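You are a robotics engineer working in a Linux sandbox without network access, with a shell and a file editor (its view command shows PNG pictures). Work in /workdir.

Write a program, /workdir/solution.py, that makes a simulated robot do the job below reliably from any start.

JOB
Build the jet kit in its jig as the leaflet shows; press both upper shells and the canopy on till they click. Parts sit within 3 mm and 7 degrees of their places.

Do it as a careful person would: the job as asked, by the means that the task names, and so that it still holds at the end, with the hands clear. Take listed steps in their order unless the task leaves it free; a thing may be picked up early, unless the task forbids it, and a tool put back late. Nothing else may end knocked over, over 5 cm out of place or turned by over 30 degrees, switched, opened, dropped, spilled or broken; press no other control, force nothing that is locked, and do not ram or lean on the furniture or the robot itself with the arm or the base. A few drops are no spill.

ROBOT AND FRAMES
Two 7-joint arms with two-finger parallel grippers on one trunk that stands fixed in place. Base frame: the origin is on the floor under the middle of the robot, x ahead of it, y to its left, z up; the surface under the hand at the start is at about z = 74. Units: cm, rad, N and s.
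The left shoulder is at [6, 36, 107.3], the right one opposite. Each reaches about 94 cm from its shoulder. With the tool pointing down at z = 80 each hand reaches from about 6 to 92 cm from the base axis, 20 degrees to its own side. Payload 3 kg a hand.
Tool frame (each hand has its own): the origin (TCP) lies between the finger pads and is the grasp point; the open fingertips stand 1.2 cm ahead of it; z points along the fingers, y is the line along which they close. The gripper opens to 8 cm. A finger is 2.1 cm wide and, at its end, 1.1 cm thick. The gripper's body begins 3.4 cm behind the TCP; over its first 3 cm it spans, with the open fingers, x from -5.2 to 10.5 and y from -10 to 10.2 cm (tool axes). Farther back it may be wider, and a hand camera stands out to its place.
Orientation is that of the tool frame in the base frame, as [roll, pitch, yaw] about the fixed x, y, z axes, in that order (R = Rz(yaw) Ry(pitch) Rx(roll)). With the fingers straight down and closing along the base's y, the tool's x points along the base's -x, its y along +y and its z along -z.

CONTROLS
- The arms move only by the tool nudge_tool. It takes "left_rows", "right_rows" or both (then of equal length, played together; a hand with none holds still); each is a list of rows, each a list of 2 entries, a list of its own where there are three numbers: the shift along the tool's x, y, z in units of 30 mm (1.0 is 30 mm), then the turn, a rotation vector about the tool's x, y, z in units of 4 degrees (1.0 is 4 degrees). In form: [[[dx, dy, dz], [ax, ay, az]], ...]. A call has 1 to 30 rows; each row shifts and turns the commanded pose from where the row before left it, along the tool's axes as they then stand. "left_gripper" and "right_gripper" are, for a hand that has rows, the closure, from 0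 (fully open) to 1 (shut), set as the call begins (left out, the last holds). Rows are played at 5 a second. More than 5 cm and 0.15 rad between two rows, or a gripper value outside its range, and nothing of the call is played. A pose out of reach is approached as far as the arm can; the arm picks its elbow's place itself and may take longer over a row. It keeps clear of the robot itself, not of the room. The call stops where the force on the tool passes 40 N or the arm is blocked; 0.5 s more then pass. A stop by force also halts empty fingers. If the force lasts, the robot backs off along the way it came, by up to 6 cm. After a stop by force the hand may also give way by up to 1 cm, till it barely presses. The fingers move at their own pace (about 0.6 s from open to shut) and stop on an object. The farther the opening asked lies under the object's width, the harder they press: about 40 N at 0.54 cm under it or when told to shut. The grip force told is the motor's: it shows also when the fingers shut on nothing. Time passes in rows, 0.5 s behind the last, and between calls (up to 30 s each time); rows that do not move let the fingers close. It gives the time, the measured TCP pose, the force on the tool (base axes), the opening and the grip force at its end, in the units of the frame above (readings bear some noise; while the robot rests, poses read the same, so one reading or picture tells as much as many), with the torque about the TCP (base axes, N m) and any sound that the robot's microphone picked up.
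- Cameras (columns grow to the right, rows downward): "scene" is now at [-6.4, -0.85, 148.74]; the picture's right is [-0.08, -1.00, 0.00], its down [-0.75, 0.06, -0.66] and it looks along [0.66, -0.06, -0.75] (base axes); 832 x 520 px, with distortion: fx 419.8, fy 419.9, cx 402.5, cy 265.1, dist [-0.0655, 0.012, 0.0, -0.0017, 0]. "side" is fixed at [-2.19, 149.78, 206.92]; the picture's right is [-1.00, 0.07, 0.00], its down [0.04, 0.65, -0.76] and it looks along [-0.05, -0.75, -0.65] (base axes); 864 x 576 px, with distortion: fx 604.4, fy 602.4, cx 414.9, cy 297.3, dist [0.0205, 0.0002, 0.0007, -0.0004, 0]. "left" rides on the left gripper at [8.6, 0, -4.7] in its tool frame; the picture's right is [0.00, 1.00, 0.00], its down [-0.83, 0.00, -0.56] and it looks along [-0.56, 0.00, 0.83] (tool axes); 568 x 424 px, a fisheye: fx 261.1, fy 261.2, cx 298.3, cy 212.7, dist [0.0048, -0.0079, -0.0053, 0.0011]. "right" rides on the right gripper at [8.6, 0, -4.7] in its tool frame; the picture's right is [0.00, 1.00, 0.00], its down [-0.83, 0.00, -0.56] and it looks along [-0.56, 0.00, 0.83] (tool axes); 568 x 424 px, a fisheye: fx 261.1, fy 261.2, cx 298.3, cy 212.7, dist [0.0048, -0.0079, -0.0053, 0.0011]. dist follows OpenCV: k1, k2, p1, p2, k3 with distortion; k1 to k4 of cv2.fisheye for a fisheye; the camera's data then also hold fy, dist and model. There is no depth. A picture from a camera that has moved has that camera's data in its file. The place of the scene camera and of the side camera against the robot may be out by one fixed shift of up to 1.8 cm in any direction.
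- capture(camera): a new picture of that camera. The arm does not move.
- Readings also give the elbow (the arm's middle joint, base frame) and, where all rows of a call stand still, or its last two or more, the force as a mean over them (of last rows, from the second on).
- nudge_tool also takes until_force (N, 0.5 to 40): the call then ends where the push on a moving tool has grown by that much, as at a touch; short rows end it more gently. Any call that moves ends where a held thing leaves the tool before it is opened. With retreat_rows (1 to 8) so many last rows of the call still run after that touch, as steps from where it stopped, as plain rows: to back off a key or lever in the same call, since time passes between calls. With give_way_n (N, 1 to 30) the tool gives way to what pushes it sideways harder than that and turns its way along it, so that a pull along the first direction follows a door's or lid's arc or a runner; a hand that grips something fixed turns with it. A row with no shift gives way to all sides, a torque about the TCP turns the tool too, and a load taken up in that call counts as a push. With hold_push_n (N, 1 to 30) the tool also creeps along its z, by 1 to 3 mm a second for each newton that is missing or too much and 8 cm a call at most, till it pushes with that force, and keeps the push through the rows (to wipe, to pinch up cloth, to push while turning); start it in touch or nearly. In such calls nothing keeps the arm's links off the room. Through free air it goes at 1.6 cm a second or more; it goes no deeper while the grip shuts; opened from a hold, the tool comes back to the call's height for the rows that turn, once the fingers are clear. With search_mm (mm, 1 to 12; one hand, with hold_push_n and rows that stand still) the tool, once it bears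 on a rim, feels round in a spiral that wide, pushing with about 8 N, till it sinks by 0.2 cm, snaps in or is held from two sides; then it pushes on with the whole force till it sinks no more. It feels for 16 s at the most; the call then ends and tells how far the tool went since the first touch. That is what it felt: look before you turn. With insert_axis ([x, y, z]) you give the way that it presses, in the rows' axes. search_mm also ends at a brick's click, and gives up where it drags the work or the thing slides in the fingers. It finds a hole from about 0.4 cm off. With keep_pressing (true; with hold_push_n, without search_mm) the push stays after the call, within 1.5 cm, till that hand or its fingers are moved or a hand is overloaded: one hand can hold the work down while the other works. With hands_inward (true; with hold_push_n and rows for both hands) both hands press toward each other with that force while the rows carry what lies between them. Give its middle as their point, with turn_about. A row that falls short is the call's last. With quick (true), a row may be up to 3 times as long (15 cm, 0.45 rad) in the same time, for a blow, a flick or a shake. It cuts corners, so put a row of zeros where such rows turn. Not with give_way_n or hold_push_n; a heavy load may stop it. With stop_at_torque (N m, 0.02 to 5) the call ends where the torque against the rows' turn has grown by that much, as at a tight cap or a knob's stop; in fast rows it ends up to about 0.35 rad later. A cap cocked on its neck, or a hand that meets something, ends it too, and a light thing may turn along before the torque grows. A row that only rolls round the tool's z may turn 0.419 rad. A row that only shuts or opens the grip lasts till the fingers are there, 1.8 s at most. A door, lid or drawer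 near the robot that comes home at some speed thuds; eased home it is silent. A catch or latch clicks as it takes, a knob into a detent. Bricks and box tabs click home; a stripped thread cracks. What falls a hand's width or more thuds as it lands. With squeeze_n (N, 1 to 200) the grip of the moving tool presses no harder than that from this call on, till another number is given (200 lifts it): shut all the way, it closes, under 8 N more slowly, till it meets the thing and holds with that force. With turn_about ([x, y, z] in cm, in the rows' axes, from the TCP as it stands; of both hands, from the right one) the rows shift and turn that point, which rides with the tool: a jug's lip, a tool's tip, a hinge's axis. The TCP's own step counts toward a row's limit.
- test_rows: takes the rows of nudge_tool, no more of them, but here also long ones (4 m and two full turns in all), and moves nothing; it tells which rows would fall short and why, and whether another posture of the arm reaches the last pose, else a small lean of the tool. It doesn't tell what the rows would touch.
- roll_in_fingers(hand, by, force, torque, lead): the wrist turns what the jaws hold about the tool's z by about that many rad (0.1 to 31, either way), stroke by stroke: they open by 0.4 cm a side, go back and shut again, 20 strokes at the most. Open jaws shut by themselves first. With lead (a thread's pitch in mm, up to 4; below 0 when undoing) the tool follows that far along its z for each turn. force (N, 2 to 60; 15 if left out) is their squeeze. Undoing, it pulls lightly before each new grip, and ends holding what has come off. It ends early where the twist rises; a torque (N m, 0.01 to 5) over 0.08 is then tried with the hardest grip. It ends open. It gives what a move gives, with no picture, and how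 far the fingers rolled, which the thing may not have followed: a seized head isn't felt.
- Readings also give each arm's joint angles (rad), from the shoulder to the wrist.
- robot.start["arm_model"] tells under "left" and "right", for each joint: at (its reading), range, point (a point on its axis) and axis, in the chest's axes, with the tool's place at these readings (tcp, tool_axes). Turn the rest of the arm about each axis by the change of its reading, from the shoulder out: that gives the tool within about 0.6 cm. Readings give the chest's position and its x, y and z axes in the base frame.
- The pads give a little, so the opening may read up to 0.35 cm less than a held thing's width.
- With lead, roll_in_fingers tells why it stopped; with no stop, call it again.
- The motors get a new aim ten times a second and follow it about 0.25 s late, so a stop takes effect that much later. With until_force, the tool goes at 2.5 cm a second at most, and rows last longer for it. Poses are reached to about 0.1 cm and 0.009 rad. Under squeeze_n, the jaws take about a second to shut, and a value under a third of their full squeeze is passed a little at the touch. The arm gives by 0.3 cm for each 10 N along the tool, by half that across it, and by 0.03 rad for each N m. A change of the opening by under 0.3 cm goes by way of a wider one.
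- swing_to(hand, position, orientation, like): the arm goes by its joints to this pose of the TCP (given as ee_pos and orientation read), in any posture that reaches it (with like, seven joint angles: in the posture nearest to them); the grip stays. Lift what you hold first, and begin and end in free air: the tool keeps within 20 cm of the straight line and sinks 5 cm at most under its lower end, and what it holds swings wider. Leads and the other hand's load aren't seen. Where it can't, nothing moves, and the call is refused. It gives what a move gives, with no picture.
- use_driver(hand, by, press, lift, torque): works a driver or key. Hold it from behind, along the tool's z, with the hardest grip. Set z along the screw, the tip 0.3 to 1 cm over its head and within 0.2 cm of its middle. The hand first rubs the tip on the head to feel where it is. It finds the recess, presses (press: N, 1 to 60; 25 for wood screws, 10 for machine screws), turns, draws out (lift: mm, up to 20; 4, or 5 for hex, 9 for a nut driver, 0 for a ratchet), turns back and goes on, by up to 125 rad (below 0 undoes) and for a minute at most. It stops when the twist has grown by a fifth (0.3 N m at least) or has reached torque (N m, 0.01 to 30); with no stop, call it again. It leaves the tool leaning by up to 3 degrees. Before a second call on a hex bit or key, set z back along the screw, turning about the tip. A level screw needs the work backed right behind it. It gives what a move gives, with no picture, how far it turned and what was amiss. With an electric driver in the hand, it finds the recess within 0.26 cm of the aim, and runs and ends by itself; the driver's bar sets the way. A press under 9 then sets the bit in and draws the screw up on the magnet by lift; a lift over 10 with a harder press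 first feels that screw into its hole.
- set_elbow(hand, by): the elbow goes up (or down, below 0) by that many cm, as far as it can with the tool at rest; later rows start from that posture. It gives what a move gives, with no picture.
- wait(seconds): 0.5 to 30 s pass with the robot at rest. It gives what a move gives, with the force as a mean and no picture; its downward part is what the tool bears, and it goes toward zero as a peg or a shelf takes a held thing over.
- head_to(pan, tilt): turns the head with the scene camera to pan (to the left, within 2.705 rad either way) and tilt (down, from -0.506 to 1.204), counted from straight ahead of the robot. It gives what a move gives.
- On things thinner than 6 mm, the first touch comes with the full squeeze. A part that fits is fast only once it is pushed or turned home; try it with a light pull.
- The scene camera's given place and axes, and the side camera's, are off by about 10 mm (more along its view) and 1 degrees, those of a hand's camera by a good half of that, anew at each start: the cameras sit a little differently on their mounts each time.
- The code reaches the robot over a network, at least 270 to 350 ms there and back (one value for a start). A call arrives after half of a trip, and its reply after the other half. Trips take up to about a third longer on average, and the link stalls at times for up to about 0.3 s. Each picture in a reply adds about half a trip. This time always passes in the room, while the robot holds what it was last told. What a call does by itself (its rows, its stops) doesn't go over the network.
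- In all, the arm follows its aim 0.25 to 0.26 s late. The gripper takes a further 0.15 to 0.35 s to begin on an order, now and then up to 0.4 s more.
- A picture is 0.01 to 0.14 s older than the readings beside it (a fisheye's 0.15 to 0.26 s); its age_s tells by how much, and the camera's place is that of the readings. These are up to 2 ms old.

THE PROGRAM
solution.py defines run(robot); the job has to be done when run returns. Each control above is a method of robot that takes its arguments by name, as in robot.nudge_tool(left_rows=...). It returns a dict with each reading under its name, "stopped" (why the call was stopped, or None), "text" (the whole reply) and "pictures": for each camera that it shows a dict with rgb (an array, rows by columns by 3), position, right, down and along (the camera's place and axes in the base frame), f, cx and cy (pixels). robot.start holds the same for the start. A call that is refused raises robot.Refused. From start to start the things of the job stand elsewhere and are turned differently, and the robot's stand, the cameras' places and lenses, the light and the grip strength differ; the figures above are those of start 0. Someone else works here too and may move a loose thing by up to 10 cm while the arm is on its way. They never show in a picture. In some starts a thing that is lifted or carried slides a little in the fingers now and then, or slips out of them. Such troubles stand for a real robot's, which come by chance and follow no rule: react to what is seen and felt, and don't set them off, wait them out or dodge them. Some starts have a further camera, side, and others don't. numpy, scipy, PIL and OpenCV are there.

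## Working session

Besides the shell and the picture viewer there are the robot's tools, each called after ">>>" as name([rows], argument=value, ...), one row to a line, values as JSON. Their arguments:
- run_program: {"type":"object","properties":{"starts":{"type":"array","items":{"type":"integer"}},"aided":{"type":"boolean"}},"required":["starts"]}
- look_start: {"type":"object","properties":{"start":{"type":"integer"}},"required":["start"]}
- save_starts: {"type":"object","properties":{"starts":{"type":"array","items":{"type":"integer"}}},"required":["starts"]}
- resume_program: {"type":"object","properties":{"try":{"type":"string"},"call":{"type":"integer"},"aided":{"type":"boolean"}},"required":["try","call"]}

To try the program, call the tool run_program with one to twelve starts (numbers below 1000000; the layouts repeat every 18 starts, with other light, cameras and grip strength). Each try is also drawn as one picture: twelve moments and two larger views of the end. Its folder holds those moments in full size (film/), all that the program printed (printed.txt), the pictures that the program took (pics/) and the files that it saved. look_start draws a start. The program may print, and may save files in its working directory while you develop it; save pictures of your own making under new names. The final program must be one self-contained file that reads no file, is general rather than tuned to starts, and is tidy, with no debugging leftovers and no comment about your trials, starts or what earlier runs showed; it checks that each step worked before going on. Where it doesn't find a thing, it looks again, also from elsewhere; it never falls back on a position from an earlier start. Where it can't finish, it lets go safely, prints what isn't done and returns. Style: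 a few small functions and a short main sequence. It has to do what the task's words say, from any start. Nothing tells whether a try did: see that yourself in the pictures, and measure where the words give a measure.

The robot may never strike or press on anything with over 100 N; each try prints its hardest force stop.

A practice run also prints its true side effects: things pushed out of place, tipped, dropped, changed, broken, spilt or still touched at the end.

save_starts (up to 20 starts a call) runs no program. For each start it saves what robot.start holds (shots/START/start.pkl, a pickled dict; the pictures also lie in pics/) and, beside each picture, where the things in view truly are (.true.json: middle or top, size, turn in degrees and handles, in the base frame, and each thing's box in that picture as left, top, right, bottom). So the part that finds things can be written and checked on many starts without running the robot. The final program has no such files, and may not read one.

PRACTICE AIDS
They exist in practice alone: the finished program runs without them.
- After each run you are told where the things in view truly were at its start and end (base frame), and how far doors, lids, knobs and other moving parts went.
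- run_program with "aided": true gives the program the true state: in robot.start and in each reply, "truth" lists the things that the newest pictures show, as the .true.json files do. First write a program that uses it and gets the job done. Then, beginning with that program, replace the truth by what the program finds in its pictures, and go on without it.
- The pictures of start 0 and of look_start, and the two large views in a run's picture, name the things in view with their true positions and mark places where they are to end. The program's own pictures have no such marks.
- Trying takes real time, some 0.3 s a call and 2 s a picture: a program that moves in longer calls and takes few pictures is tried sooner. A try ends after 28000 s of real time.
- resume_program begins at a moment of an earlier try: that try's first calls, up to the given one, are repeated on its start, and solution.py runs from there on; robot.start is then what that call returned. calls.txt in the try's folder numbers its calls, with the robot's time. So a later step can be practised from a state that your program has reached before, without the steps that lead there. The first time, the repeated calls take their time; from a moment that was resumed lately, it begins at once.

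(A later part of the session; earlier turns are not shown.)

View /workdir/v/a.png

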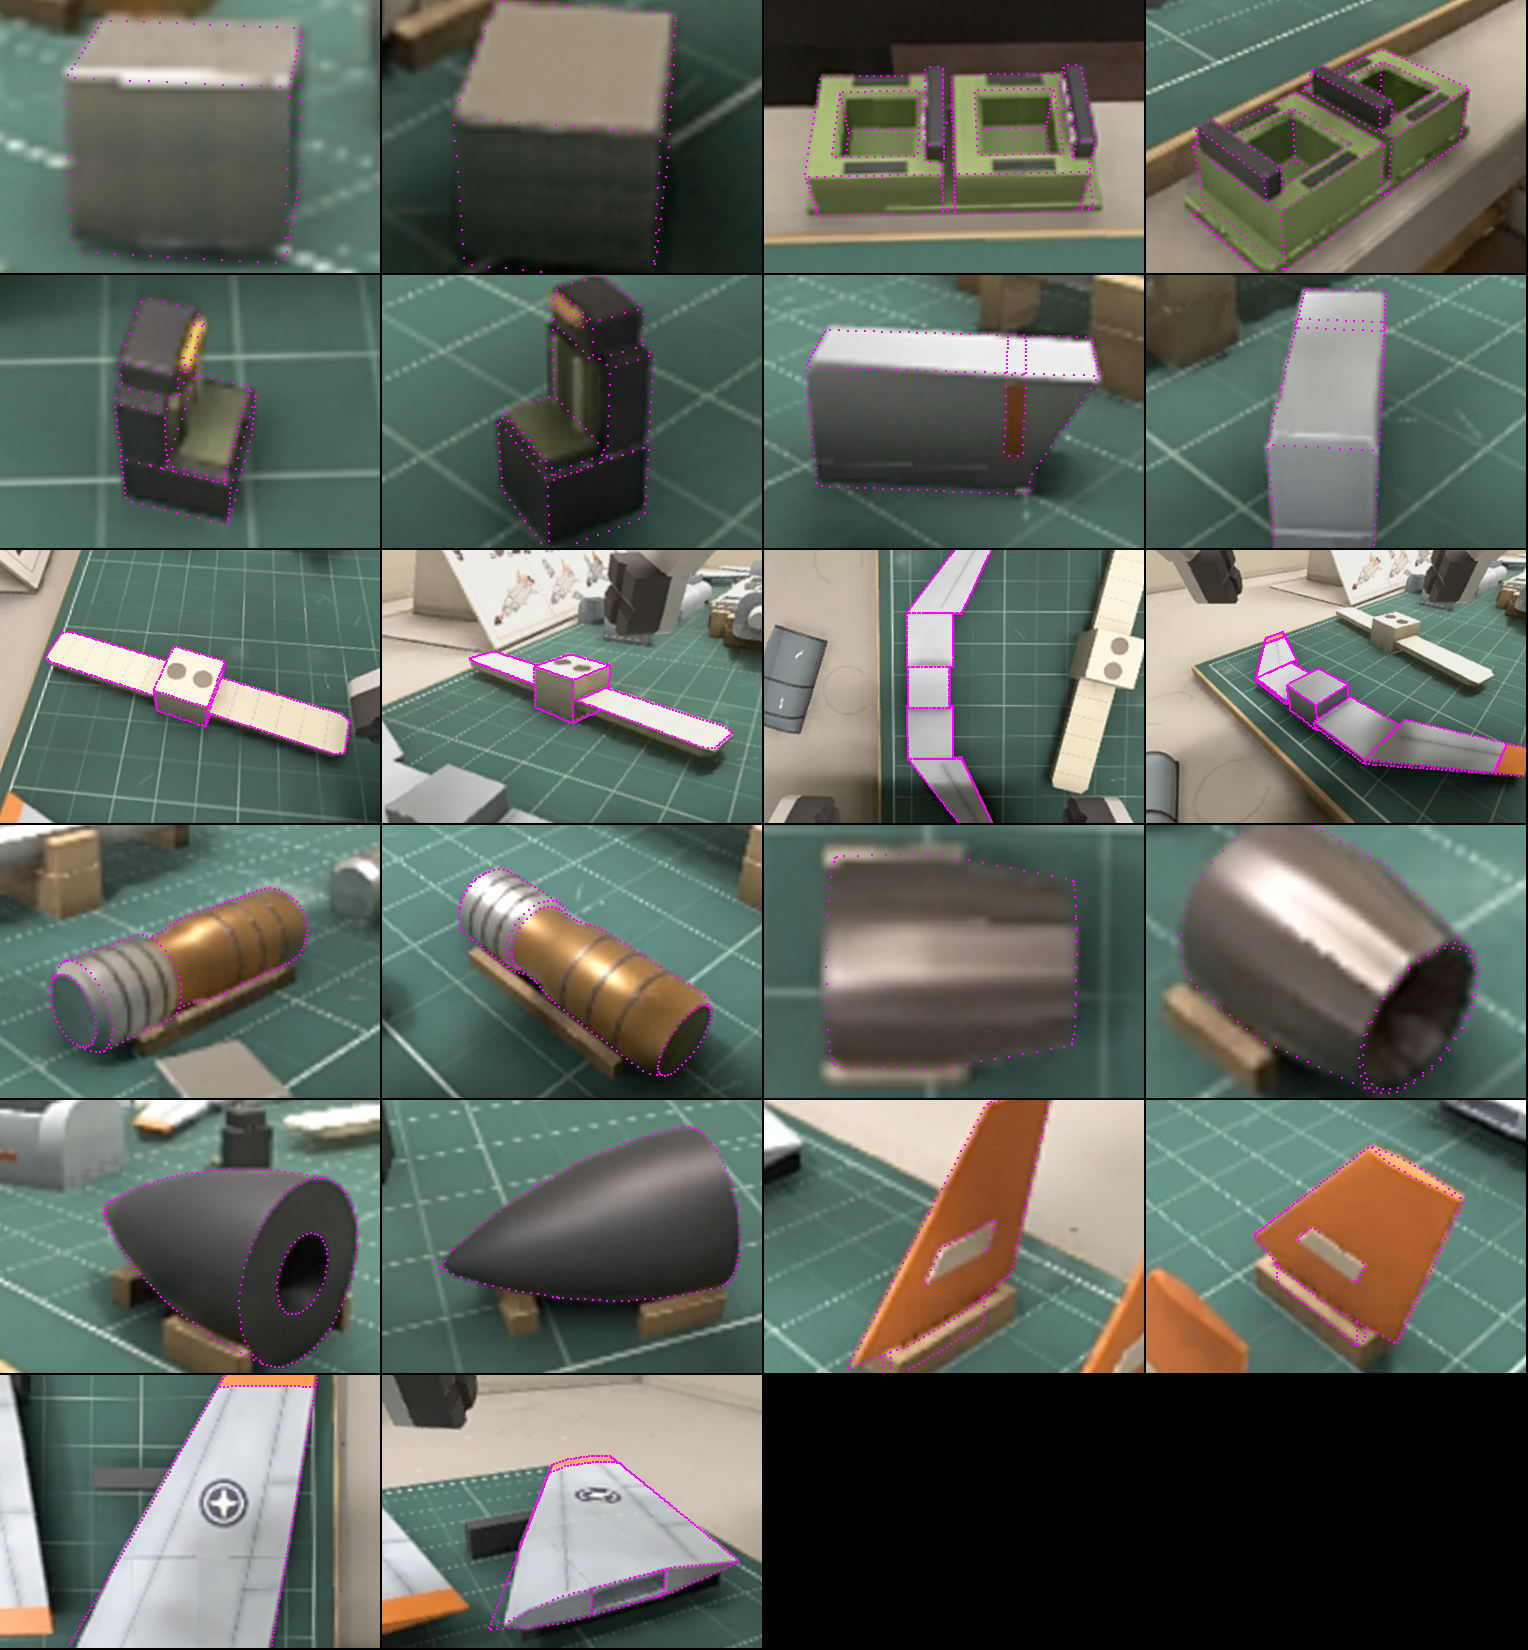

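```bash
cd /workdir; ls dev runs; wc -l dev/*.py; cat dev/mv.py
```

```text
dev:
c_006_start10.pkl
c_006_start15.pkl
c_007_start10.pkl
c_007_start12.pkl
c_008_start12.pkl
cal.py
geo.py
hull.pkl
m_hull.py
m_parts.py
mesh.py
mv.py
parts.pkl

runs:
002_start6
003_start3
004_start7
005_start10
005_start15
006_start10
006_start15
007_start10
007_start12
008_start12
   53 dev/cal.py
   69 dev/geo.py
   22 dev/m_hull.py
   51 dev/m_parts.py
  111 dev/mesh.py
   66 dev/mv.py
  372 total
import numpy as np, cv2, pickle, time
from scipy.spatial.transform import Rotation as Rot
np.set_printoptions(precision=3,suppress=True,linewidth=160)
def rz(a): return Rot.from_euler('z',a,degrees=True).as_matrix()
def ry(a): return Rot.from_euler('y',a,degrees=True).as_matrix()
def rx(a): return Rot.from_euler('x',a,degrees=True).as_matrix()
DOWN=np.diag([-1.,1,-1]); Z=[[0,0,0],[0,0,0]]
CAMP=np.array([8.6,0,-4.7]); CAMR=np.array([[0,1,0],[-.8269,0,-.5623],[-.5623,0,.8269]]).T
class Bot:
    def __init__(s,robot):
        s.r=robot; s.last=robot.start; s.log=[]; s.cmd={h:s.pose(h) for h in('left','right')}
    def pose(s,h):
        return np.array(s.last[h+'_ee_pos'],float),Rot.from_euler('xyz',s.last[h+'_orientation']).as_matrix()
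    def rows(s,p0,R0,p,R,step=4.5,ang=.14):
        rv=Rot.from_matrix(R0.T@R).as_rotvec()
        n=int(max(1,np.ceil(np.linalg.norm(p-p0)/step),np.ceil(np.linalg.norm(rv)/ang)))
        out=[];Rc=R0
        for i in range(n):
            out.append([(Rc.T@(p-p0)/n/3).tolist(),(np.degrees(rv)/n/4).tolist()]); Rc=Rc@Rot.from_rotvec(rv/n).as_matrix()
        return out
    def call(s,name,**k):
        t=time.time(); r=getattr(s.r,name)(**k); s.dt=time.time()-t
        if 'left_ee_pos' in r: s.last=r
        return r
    def go(s,h,p,R=None,step=4.5,ang=.14,settle=3,**k):
        p0,R0=s.cmd[h]; p=np.array(p,float); R=R0 if R is None else R
        rows=s.rows(p0,R0,p,R,step,ang)+[Z]*settle
        if 'grip' in k: k[h+'_gripper']=k.pop('grip')
        for i in range(0,len(rows),30):
            r=s.call('nudge_tool',**{h+'_rows':rows[i:i+30]},**k)
            if r['stopped']: break
        s.cmd[h]=(p,R); pm,Rm=s.pose(h)
        if r['stopped'] or np.linalg.norm(pm-p)>.6 or Rot.from_matrix(R.T@Rm).magnitude()>.03:
            print('SHORT',h,p,pm,r['stopped'],'|',r['text'].split('time_s')[0][:300]); s.cmd[h]=(pm,Rm)
        return r
    def look(s,h,target,dist,R):
        Rc=R@CAMR; c=np.array(target,float)-dist*Rc[:,2]
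        return s.go(h,c-R@CAMP,R)
    def snap(s,h,tag):
        r=s.call('capture',camera=h); pic=dict(r['pictures'][h]); pic['tag']=tag; pic['hand']=h
        if h in('left','right'): pic['tp'],pic['tR']=s.pose(h); pic['gap']=s.last[h+'_finger_gap']
        pic['truth']=r.get('truth'); s.log.append(pic); return pic
    def save(s,name='log.pkl'): pickle.dump(s.log,open(name,'wb'))
from scipy.optimize import least_squares
def fk(model,q):
    R=np.eye(3); t=np.array([0,0,107.3]); pts=[]
    for a,p,d in zip(np.array(model['axis']),np.array(model['point']),q-np.array(model['at'])):
        pts.append(R@p+t); Q=Rot.from_rotvec(a/np.linalg.norm(a)*d).as_matrix(); t=t+R@(p-Q@p); R=R@Q
    return R@model['tcp']+t,R@np.array(model['tool_axes']).T,np.array(pts)
def ik(model,p,R):
    lo,hi=np.array(model['range']).T; lo=lo+.12; hi=hi-.12; lo[3]+=.25; best=None
    az=np.arctan2(p[1]-model['point'][0][1],p[0]-6)*model['axis'][0][2]
    def f(q):
        a,B,_=fk(model,q); return np.r_[a-p,30*Rot.from_matrix(B@R.T).as_rotvec(),.05*q[2],.01*q[4]]
    for j7 in(-2.6,-.8,1):
        s=least_squares(f,np.clip([az,.3,0,1.8,0,1,j7],lo+.01,hi-.01),bounds=(lo,hi),max_nfev=40)
        if best is None or s.cost<best.cost: best=s
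    return best.x,np.linalg.norm(best.fun[:6])
def swing(s,h,p,R):
    p=np.array(p,float); q,e=ik(s.r.start['arm_model'][h] if 'arm_model' in s.r.start else s.model[h],p,R); t0=s.last['time_s']
    try: r=s.call('swing_to',hand=h,position=p.tolist(),orientation=Rot.from_matrix(R).as_euler('xyz').tolist(),like=q.tolist())
    except s.r.Refused as x: print('REFUSED',p,round(e,2),q,x); return False
    s.cmd[h]=(p,R); pm,Rm=s.pose(h)
    if s.verbose: print('swing',round(e,2),q,np.array(r[h+'_joint angles'])-q,pm-p,round(Rot.from_matrix(R.T@Rm).magnitude(),3),round(r['time_s']-t0,1),round(s.dt,1),r['stopped'])
    return True
Bot.swing=swing; Bot.verbose=False
```

```bash
cd /workdir; cat dev/geo.py dev/cal.py
```

```text
import numpy as np, cv2, json, pickle
from scipy.spatial.transform import Rotation as Rot
def loadpic(path):
    p=json.load(open(path.replace('.png','.json'))); p['rgb']=cv2.imread(path)[:,:,::-1].copy(); return p
def camR(p): return np.array([p['right'],p['down'],p['along']],float).T
def ray(p,uv):
    uv=np.array(uv,float).reshape(-1,1,2)
    K=np.array([[p['f'],0,p['cx']],[0,p.get('fy',p['f']),p['cy']],[0,0,1]])
    if p.get('model')=='fisheye': n=cv2.fisheye.undistortPoints(uv,K,np.array(p['dist'],float))
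    else: n=cv2.undistortPoints(uv,K,np.array(p['dist'],float))
    d=np.c_[n.reshape(-1,2),np.ones(len(uv))]@camR(p).T
    return d/np.linalg.norm(d,axis=1,keepdims=True)
def onz(p,uv,z):
    d=ray(p,uv); o=np.array(p['position']); return o+d*((z-o[2])/d[:,2])[:,None]
def tri(obs):
    A=np.zeros((3,3));b=np.zeros(3)
    for p,uv in obs:
        d=ray(p,uv)[0];M=np.eye(3)-np.outer(d,d);A+=M;b+=M@np.array(p['position'])
    return np.linalg.solve(A,b)
def proj(p,X):
    X=np.asarray(X,float); c=(X-np.array(p['position']))@camR(p)
    if p.get('model')=='fisheye':
        r=np.hypot(c[...,0],c[...,1])+1e-9; t=np.arctan2(r,c[...,2]); k=p['dist']; t2=t*t
        s=t*(1+t2*(k[0]+t2*(k[1]+t2*(k[2]+t2*k[3]))))/r
        return np.stack([p['cx']+p['f']*s*c[...,0],p['cy']+p['fy']*s*c[...,1]],-1)
    x=c[...,0]/c[...,2];y=c[...,1]/c[...,2];k=p['dist'];r2=x*x+y*y;s=1+r2*(k[0]+r2*(k[1]+r2*k[4]))
    return np.stack([p['cx']+p['f']*(x*s+2*k[2]*x*y+k[3]*(r2+2*x*x)),p['cy']+p['fy']*(y*s+k[2]*(r2+2*y*y)+2*k[3]*x*y)],-1)
def ortho(p,o,ex,ey,w,h,res):
    g=np.stack(np.meshgrid((np.arange(int(w*res))+.5)/res-w/2,(np.arange(int(h*res))+.5)/res-h/2),-1)
    X=np.array(o)+g[...,:1]*np.array(ex)+g[...,1:]*np.array(ey)
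    uv=proj(p,X).astype(np.float32)
    return cv2.remap(p['rgb'],uv[...,0],uv[...,1],cv2.INTER_CUBIC)
def show(name,im): cv2.imwrite(f'/workdir/v/{name}.png',np.ascontiguousarray(im[:,:,::-1]))
def grid(ims,n):
    ims=list(ims); h=max(i.shape[0] for i in ims); w=max(i.shape[1] for i in ims)
    ims=[np.pad(i,((0,h-i.shape[0]+2),(0,w-i.shape[1]+2),(0,0))) for i in ims]
    while len(ims)%n: ims.append(np.zeros_like(ims[0]))
    return np.vstack([np.hstack(ims[i:i+n]) for i in range(0,len(ims),n)])
def aim(p,c,up=(0,0,1)):
    d=np.array(c,float)-p['position']; d/=np.linalg.norm(d); u=np.array(up,float)
    if abs(d[2])>.97: u=np.array([1.,0,0])
    ex=np.cross(d,u); ex/=np.linalg.norm(ex); return ex,np.cross(d,ex)
def crop(p,c,w,h,res):
    ex,ey=aim(p,c); return ortho(p,c,ex,ey,w,h,res)
def bright(im,g=.7): return (255*(im/255.)**g).astype(np.uint8)
def uniq(L): return [p for i,p in enumerate(L) if i==0 or np.linalg.norm(p['tp']-L[i-1]['tp'])>1 or np.abs(p['tR']-L[i-1]['tR']).max()>.1]
def ruler(im,x0,y0,res,sx=1,sy=1,step=1):
    """x0,y0: coordinates at the left/top edge; sx,sy: +1 if the coordinate grows with the pixel"""
    im=np.ascontiguousarray(im); h,w=im.shape[:2]
    for v in np.arange(-200,200,step/2):
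        u=int(round((v-x0)*sx*res-.5)); big=abs(v/step-round(v/step))<.01
        if 0<=u<w:
            cv2.line(im,(u,0),(u,9 if big else 4),(255,255,0)); cv2.line(im,(u,h-1),(u,h-(9 if big else 4)),(255,255,0))
            if big: cv2.putText(im,f'{v:g}',(u+2,18),0,.38,(255,0,0))
        u=int(round((v-y0)*sy*res-.5))
        if 0<=u<h:
            cv2.line(im,(0,u),(9 if big else 4,u),(255,255,0)); cv2.line(im,(w-1,u),(w-(9 if big else 4),u),(255,255,0))
            if big: cv2.putText(im,f'{v:g}',(10,u+4),0,.38,(255,0,0))
    return im
def fuse(L,o,ex,ey,w,h,res,pw=6):
    g=np.stack(np.meshgrid((np.arange(int(w*res))+.5)/res-w/2,(np.arange(int(h*res))+.5)/res-h/2),-1)
    X=np.array(o)+g[...,:1]*np.array(ex)+g[...,1:]*np.array(ey); n=np.cross(ex,ey); acc=0;W=1e-12
    for p in L:
        uv=proj(p,X).astype(np.float32); d=X-p['position']; r=np.linalg.norm(d,axis=-1)
        wt=(np.clip(d@n/r,0,1)*10/r)**pw*((uv[...,1]<255)&(uv[...,1]>3)&(abs(uv[...,0]-298)<250)|((abs(uv[...,0]-298)<80)&(uv[...,1]<330)&(uv[...,1]>3))) +1e-20
        acc=acc+cv2.remap(p['rgb'],uv[...,0],uv[...,1],cv2.INTER_CUBIC)*wt[...,None]; W=W+wt
    return np.clip(acc/W[...,None],0,255).astype(np.uint8)
def shift(L,o):
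    return [dict(p,position=p['position']-o,tp=p['tp']-o) for p in L]
import sys; sys.path.insert(0,'/workdir/dev')
from geo import *
np.set_printoptions(precision=3,suppress=True,linewidth=170)
CAMP=np.array([8.6,0,-4.77]); CAMR=Rot.from_matrix(np.array([[0,1,0],[-.8269,0,-.5623],[-.5623,0,.8269]]).T).as_matrix()
PITCH=np.array([1.978,1.9905]); ZM=75.045
def nominal(L):
    return np.mean([p['tR'].T@(p['position']-p['tp']) for p in L],0), Rot.from_matrix([p['tR'].T@camR(p) for p in L]).mean().as_matrix()
def apply(p,e,n):
    q=dict(p); Rc=Rot.from_matrix(camR(p)).as_matrix()
    tR=Rc@n[1].T; tp=np.array(p['position'])-tR@n[0]
    R=tR@Rot.from_rotvec(e[3:6]).as_matrix()@n[1]
    q['position']=tp+tR@(n[0]+e[:3]); q['right'],q['down'],q['along']=R.T; q['tR']=tR; q['tp']=tp
    return q
def ridges(p,z=ZM,res=16):
    c=np.array(p['position']); h=c[2]-z; a=np.array(p['along']); ctr=c+a*h/max(-a[2],.6)*.6; ctr[2]=z; W=min(40,2.6*h)
    im=ortho(p,ctr,[1,0,0],[0,1,0],W,W,res).astype(np.float32)
    sm=cv2.blur(im,(9,9)); green=((sm[...,1]>1.25*sm[...,0])&(sm[...,1]>.95*sm[...,2])&(sm[...,2]>1.1*sm[...,0])&(sm[...,1]>15)).astype(np.uint8)
    g=np.log(im.mean(2)+10); out=[]
    for ax in(0,1):
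        G=g if ax==0 else g.T.copy(); ok=cv2.erode(green if ax==0 else green.T.copy(),np.ones((21,9),np.uint8),borderValue=0)
        G=cv2.blur(G,(1,17)); r=cv2.GaussianBlur(G,(9,1),1.)-cv2.GaussianBlur(G,(21,1),3.)
        pk=(r==cv2.dilate(r,np.ones((1,25),np.uint8)))&(r>.012)&(ok>0); pk[np.arange(len(r))%16!=8]=False
        i,j=np.nonzero(pk); d=.5*(r[i,j-1]-r[i,j+1])/(r[i,j-1]-2*r[i,j]+r[i,j+1])
        u=(j+d+.5)/res-W/2; v=(i+.5)/res-W/2
        X=ctr+np.c_[(u,v,0*u) if ax==0 else (v,u,0*u)]
        out.append(np.c_[proj(p,X),np.full(len(X),ax)])
    return np.vstack(out)
def lin(L,obs,e,n):
    S=[];J=[];A=[];W=[];O=[]
    for p,r in zip(L,obs):
        if len(r)<5: continue
        q=apply(p,e,n); d=ray(q,r[:,:2]); t=(ZM-q['position'][2])/d[:,2]; X=q['position']+d*t[:,None]; ax=r[:,2].astype(int); k=np.arange(len(ax))
        g=np.eye(3)[ax].copy(); g[:,2]=-d[k,ax]/d[:,2]
        J.append(np.c_[g@q['tR'],np.cross(d*t[:,None],g)@q['tR']]); S.append(X[k,ax]); A.append(ax); W.append(t*np.linalg.norm(g,axis=1)/261); O.append(np.where(ax==0,X[:,1],50-X[:,0]))
    return [np.concatenate(x) for x in(S,J,A,W,O)]
def calibrate(L,verbose=True):
    n=nominal(L); e=np.zeros(6); obs=[ridges(apply(p,e,n)) for p in L]
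    S,J,A,W,O=lin(L,obs,e,n); k=np.random.default_rng(0).permutation(len(S))[:1200]
    g=np.arange(-1.5,1.51,.25); E=np.stack(np.meshgrid(g,g,g),-1).reshape(-1,3); E=E[np.linalg.norm(E,axis=1)<1.6]
    ph=np.exp(2j*np.pi*(S[k]+E@J[k,:3].T)/PITCH[A[k]]); z=np.stack([ph[:,A[k]==a].mean(1) for a in(0,1)],1)
    b=np.argmax(abs(z).sum(1)); e[:3]=E[b]; m=np.r_[np.angle(z[b])/2/np.pi*PITCH,0]
    for it,sc in enumerate([5,4,3,2,1.5,1,.7,.5,.5,.5,.5]):
        if it==7: obs=[ridges(apply(p,e,n)) for p in L]
        S,J,A,W,O=lin(L,obs,e,n); r=((S+O*m[2]-m[A]+PITCH[A]/2)%PITCH[A]-PITCH[A]/2)/W
        Jf=np.c_[J,-np.eye(2)[A],O]/W[:,None]; w=1/(1+(r/sc)**2)
        dx=-np.linalg.solve((Jf.T*w)@Jf+1e-6*np.eye(9),(Jf.T*w)@r); e+=dx[:6]; m+=dx[6:]
    if verbose: print(len(S),'coh',abs(z[b]),'e',e[:3],np.degrees(e[3:6]),'m',m,'mad px',np.median(abs(r)))
    return [apply(p,e,n) for p in L],e,m
if __name__=='__main__':
    for f in sys.argv[1:]:
        L=pickle.load(open(f'/workdir/runs/{f}/log.pkl','rb')); C,e,m=calibrate(L)
        for p in C: p['m']=m
        pickle.dump(C,open(f'/workdir/dev/c_{f}.pkl','wb'))
```

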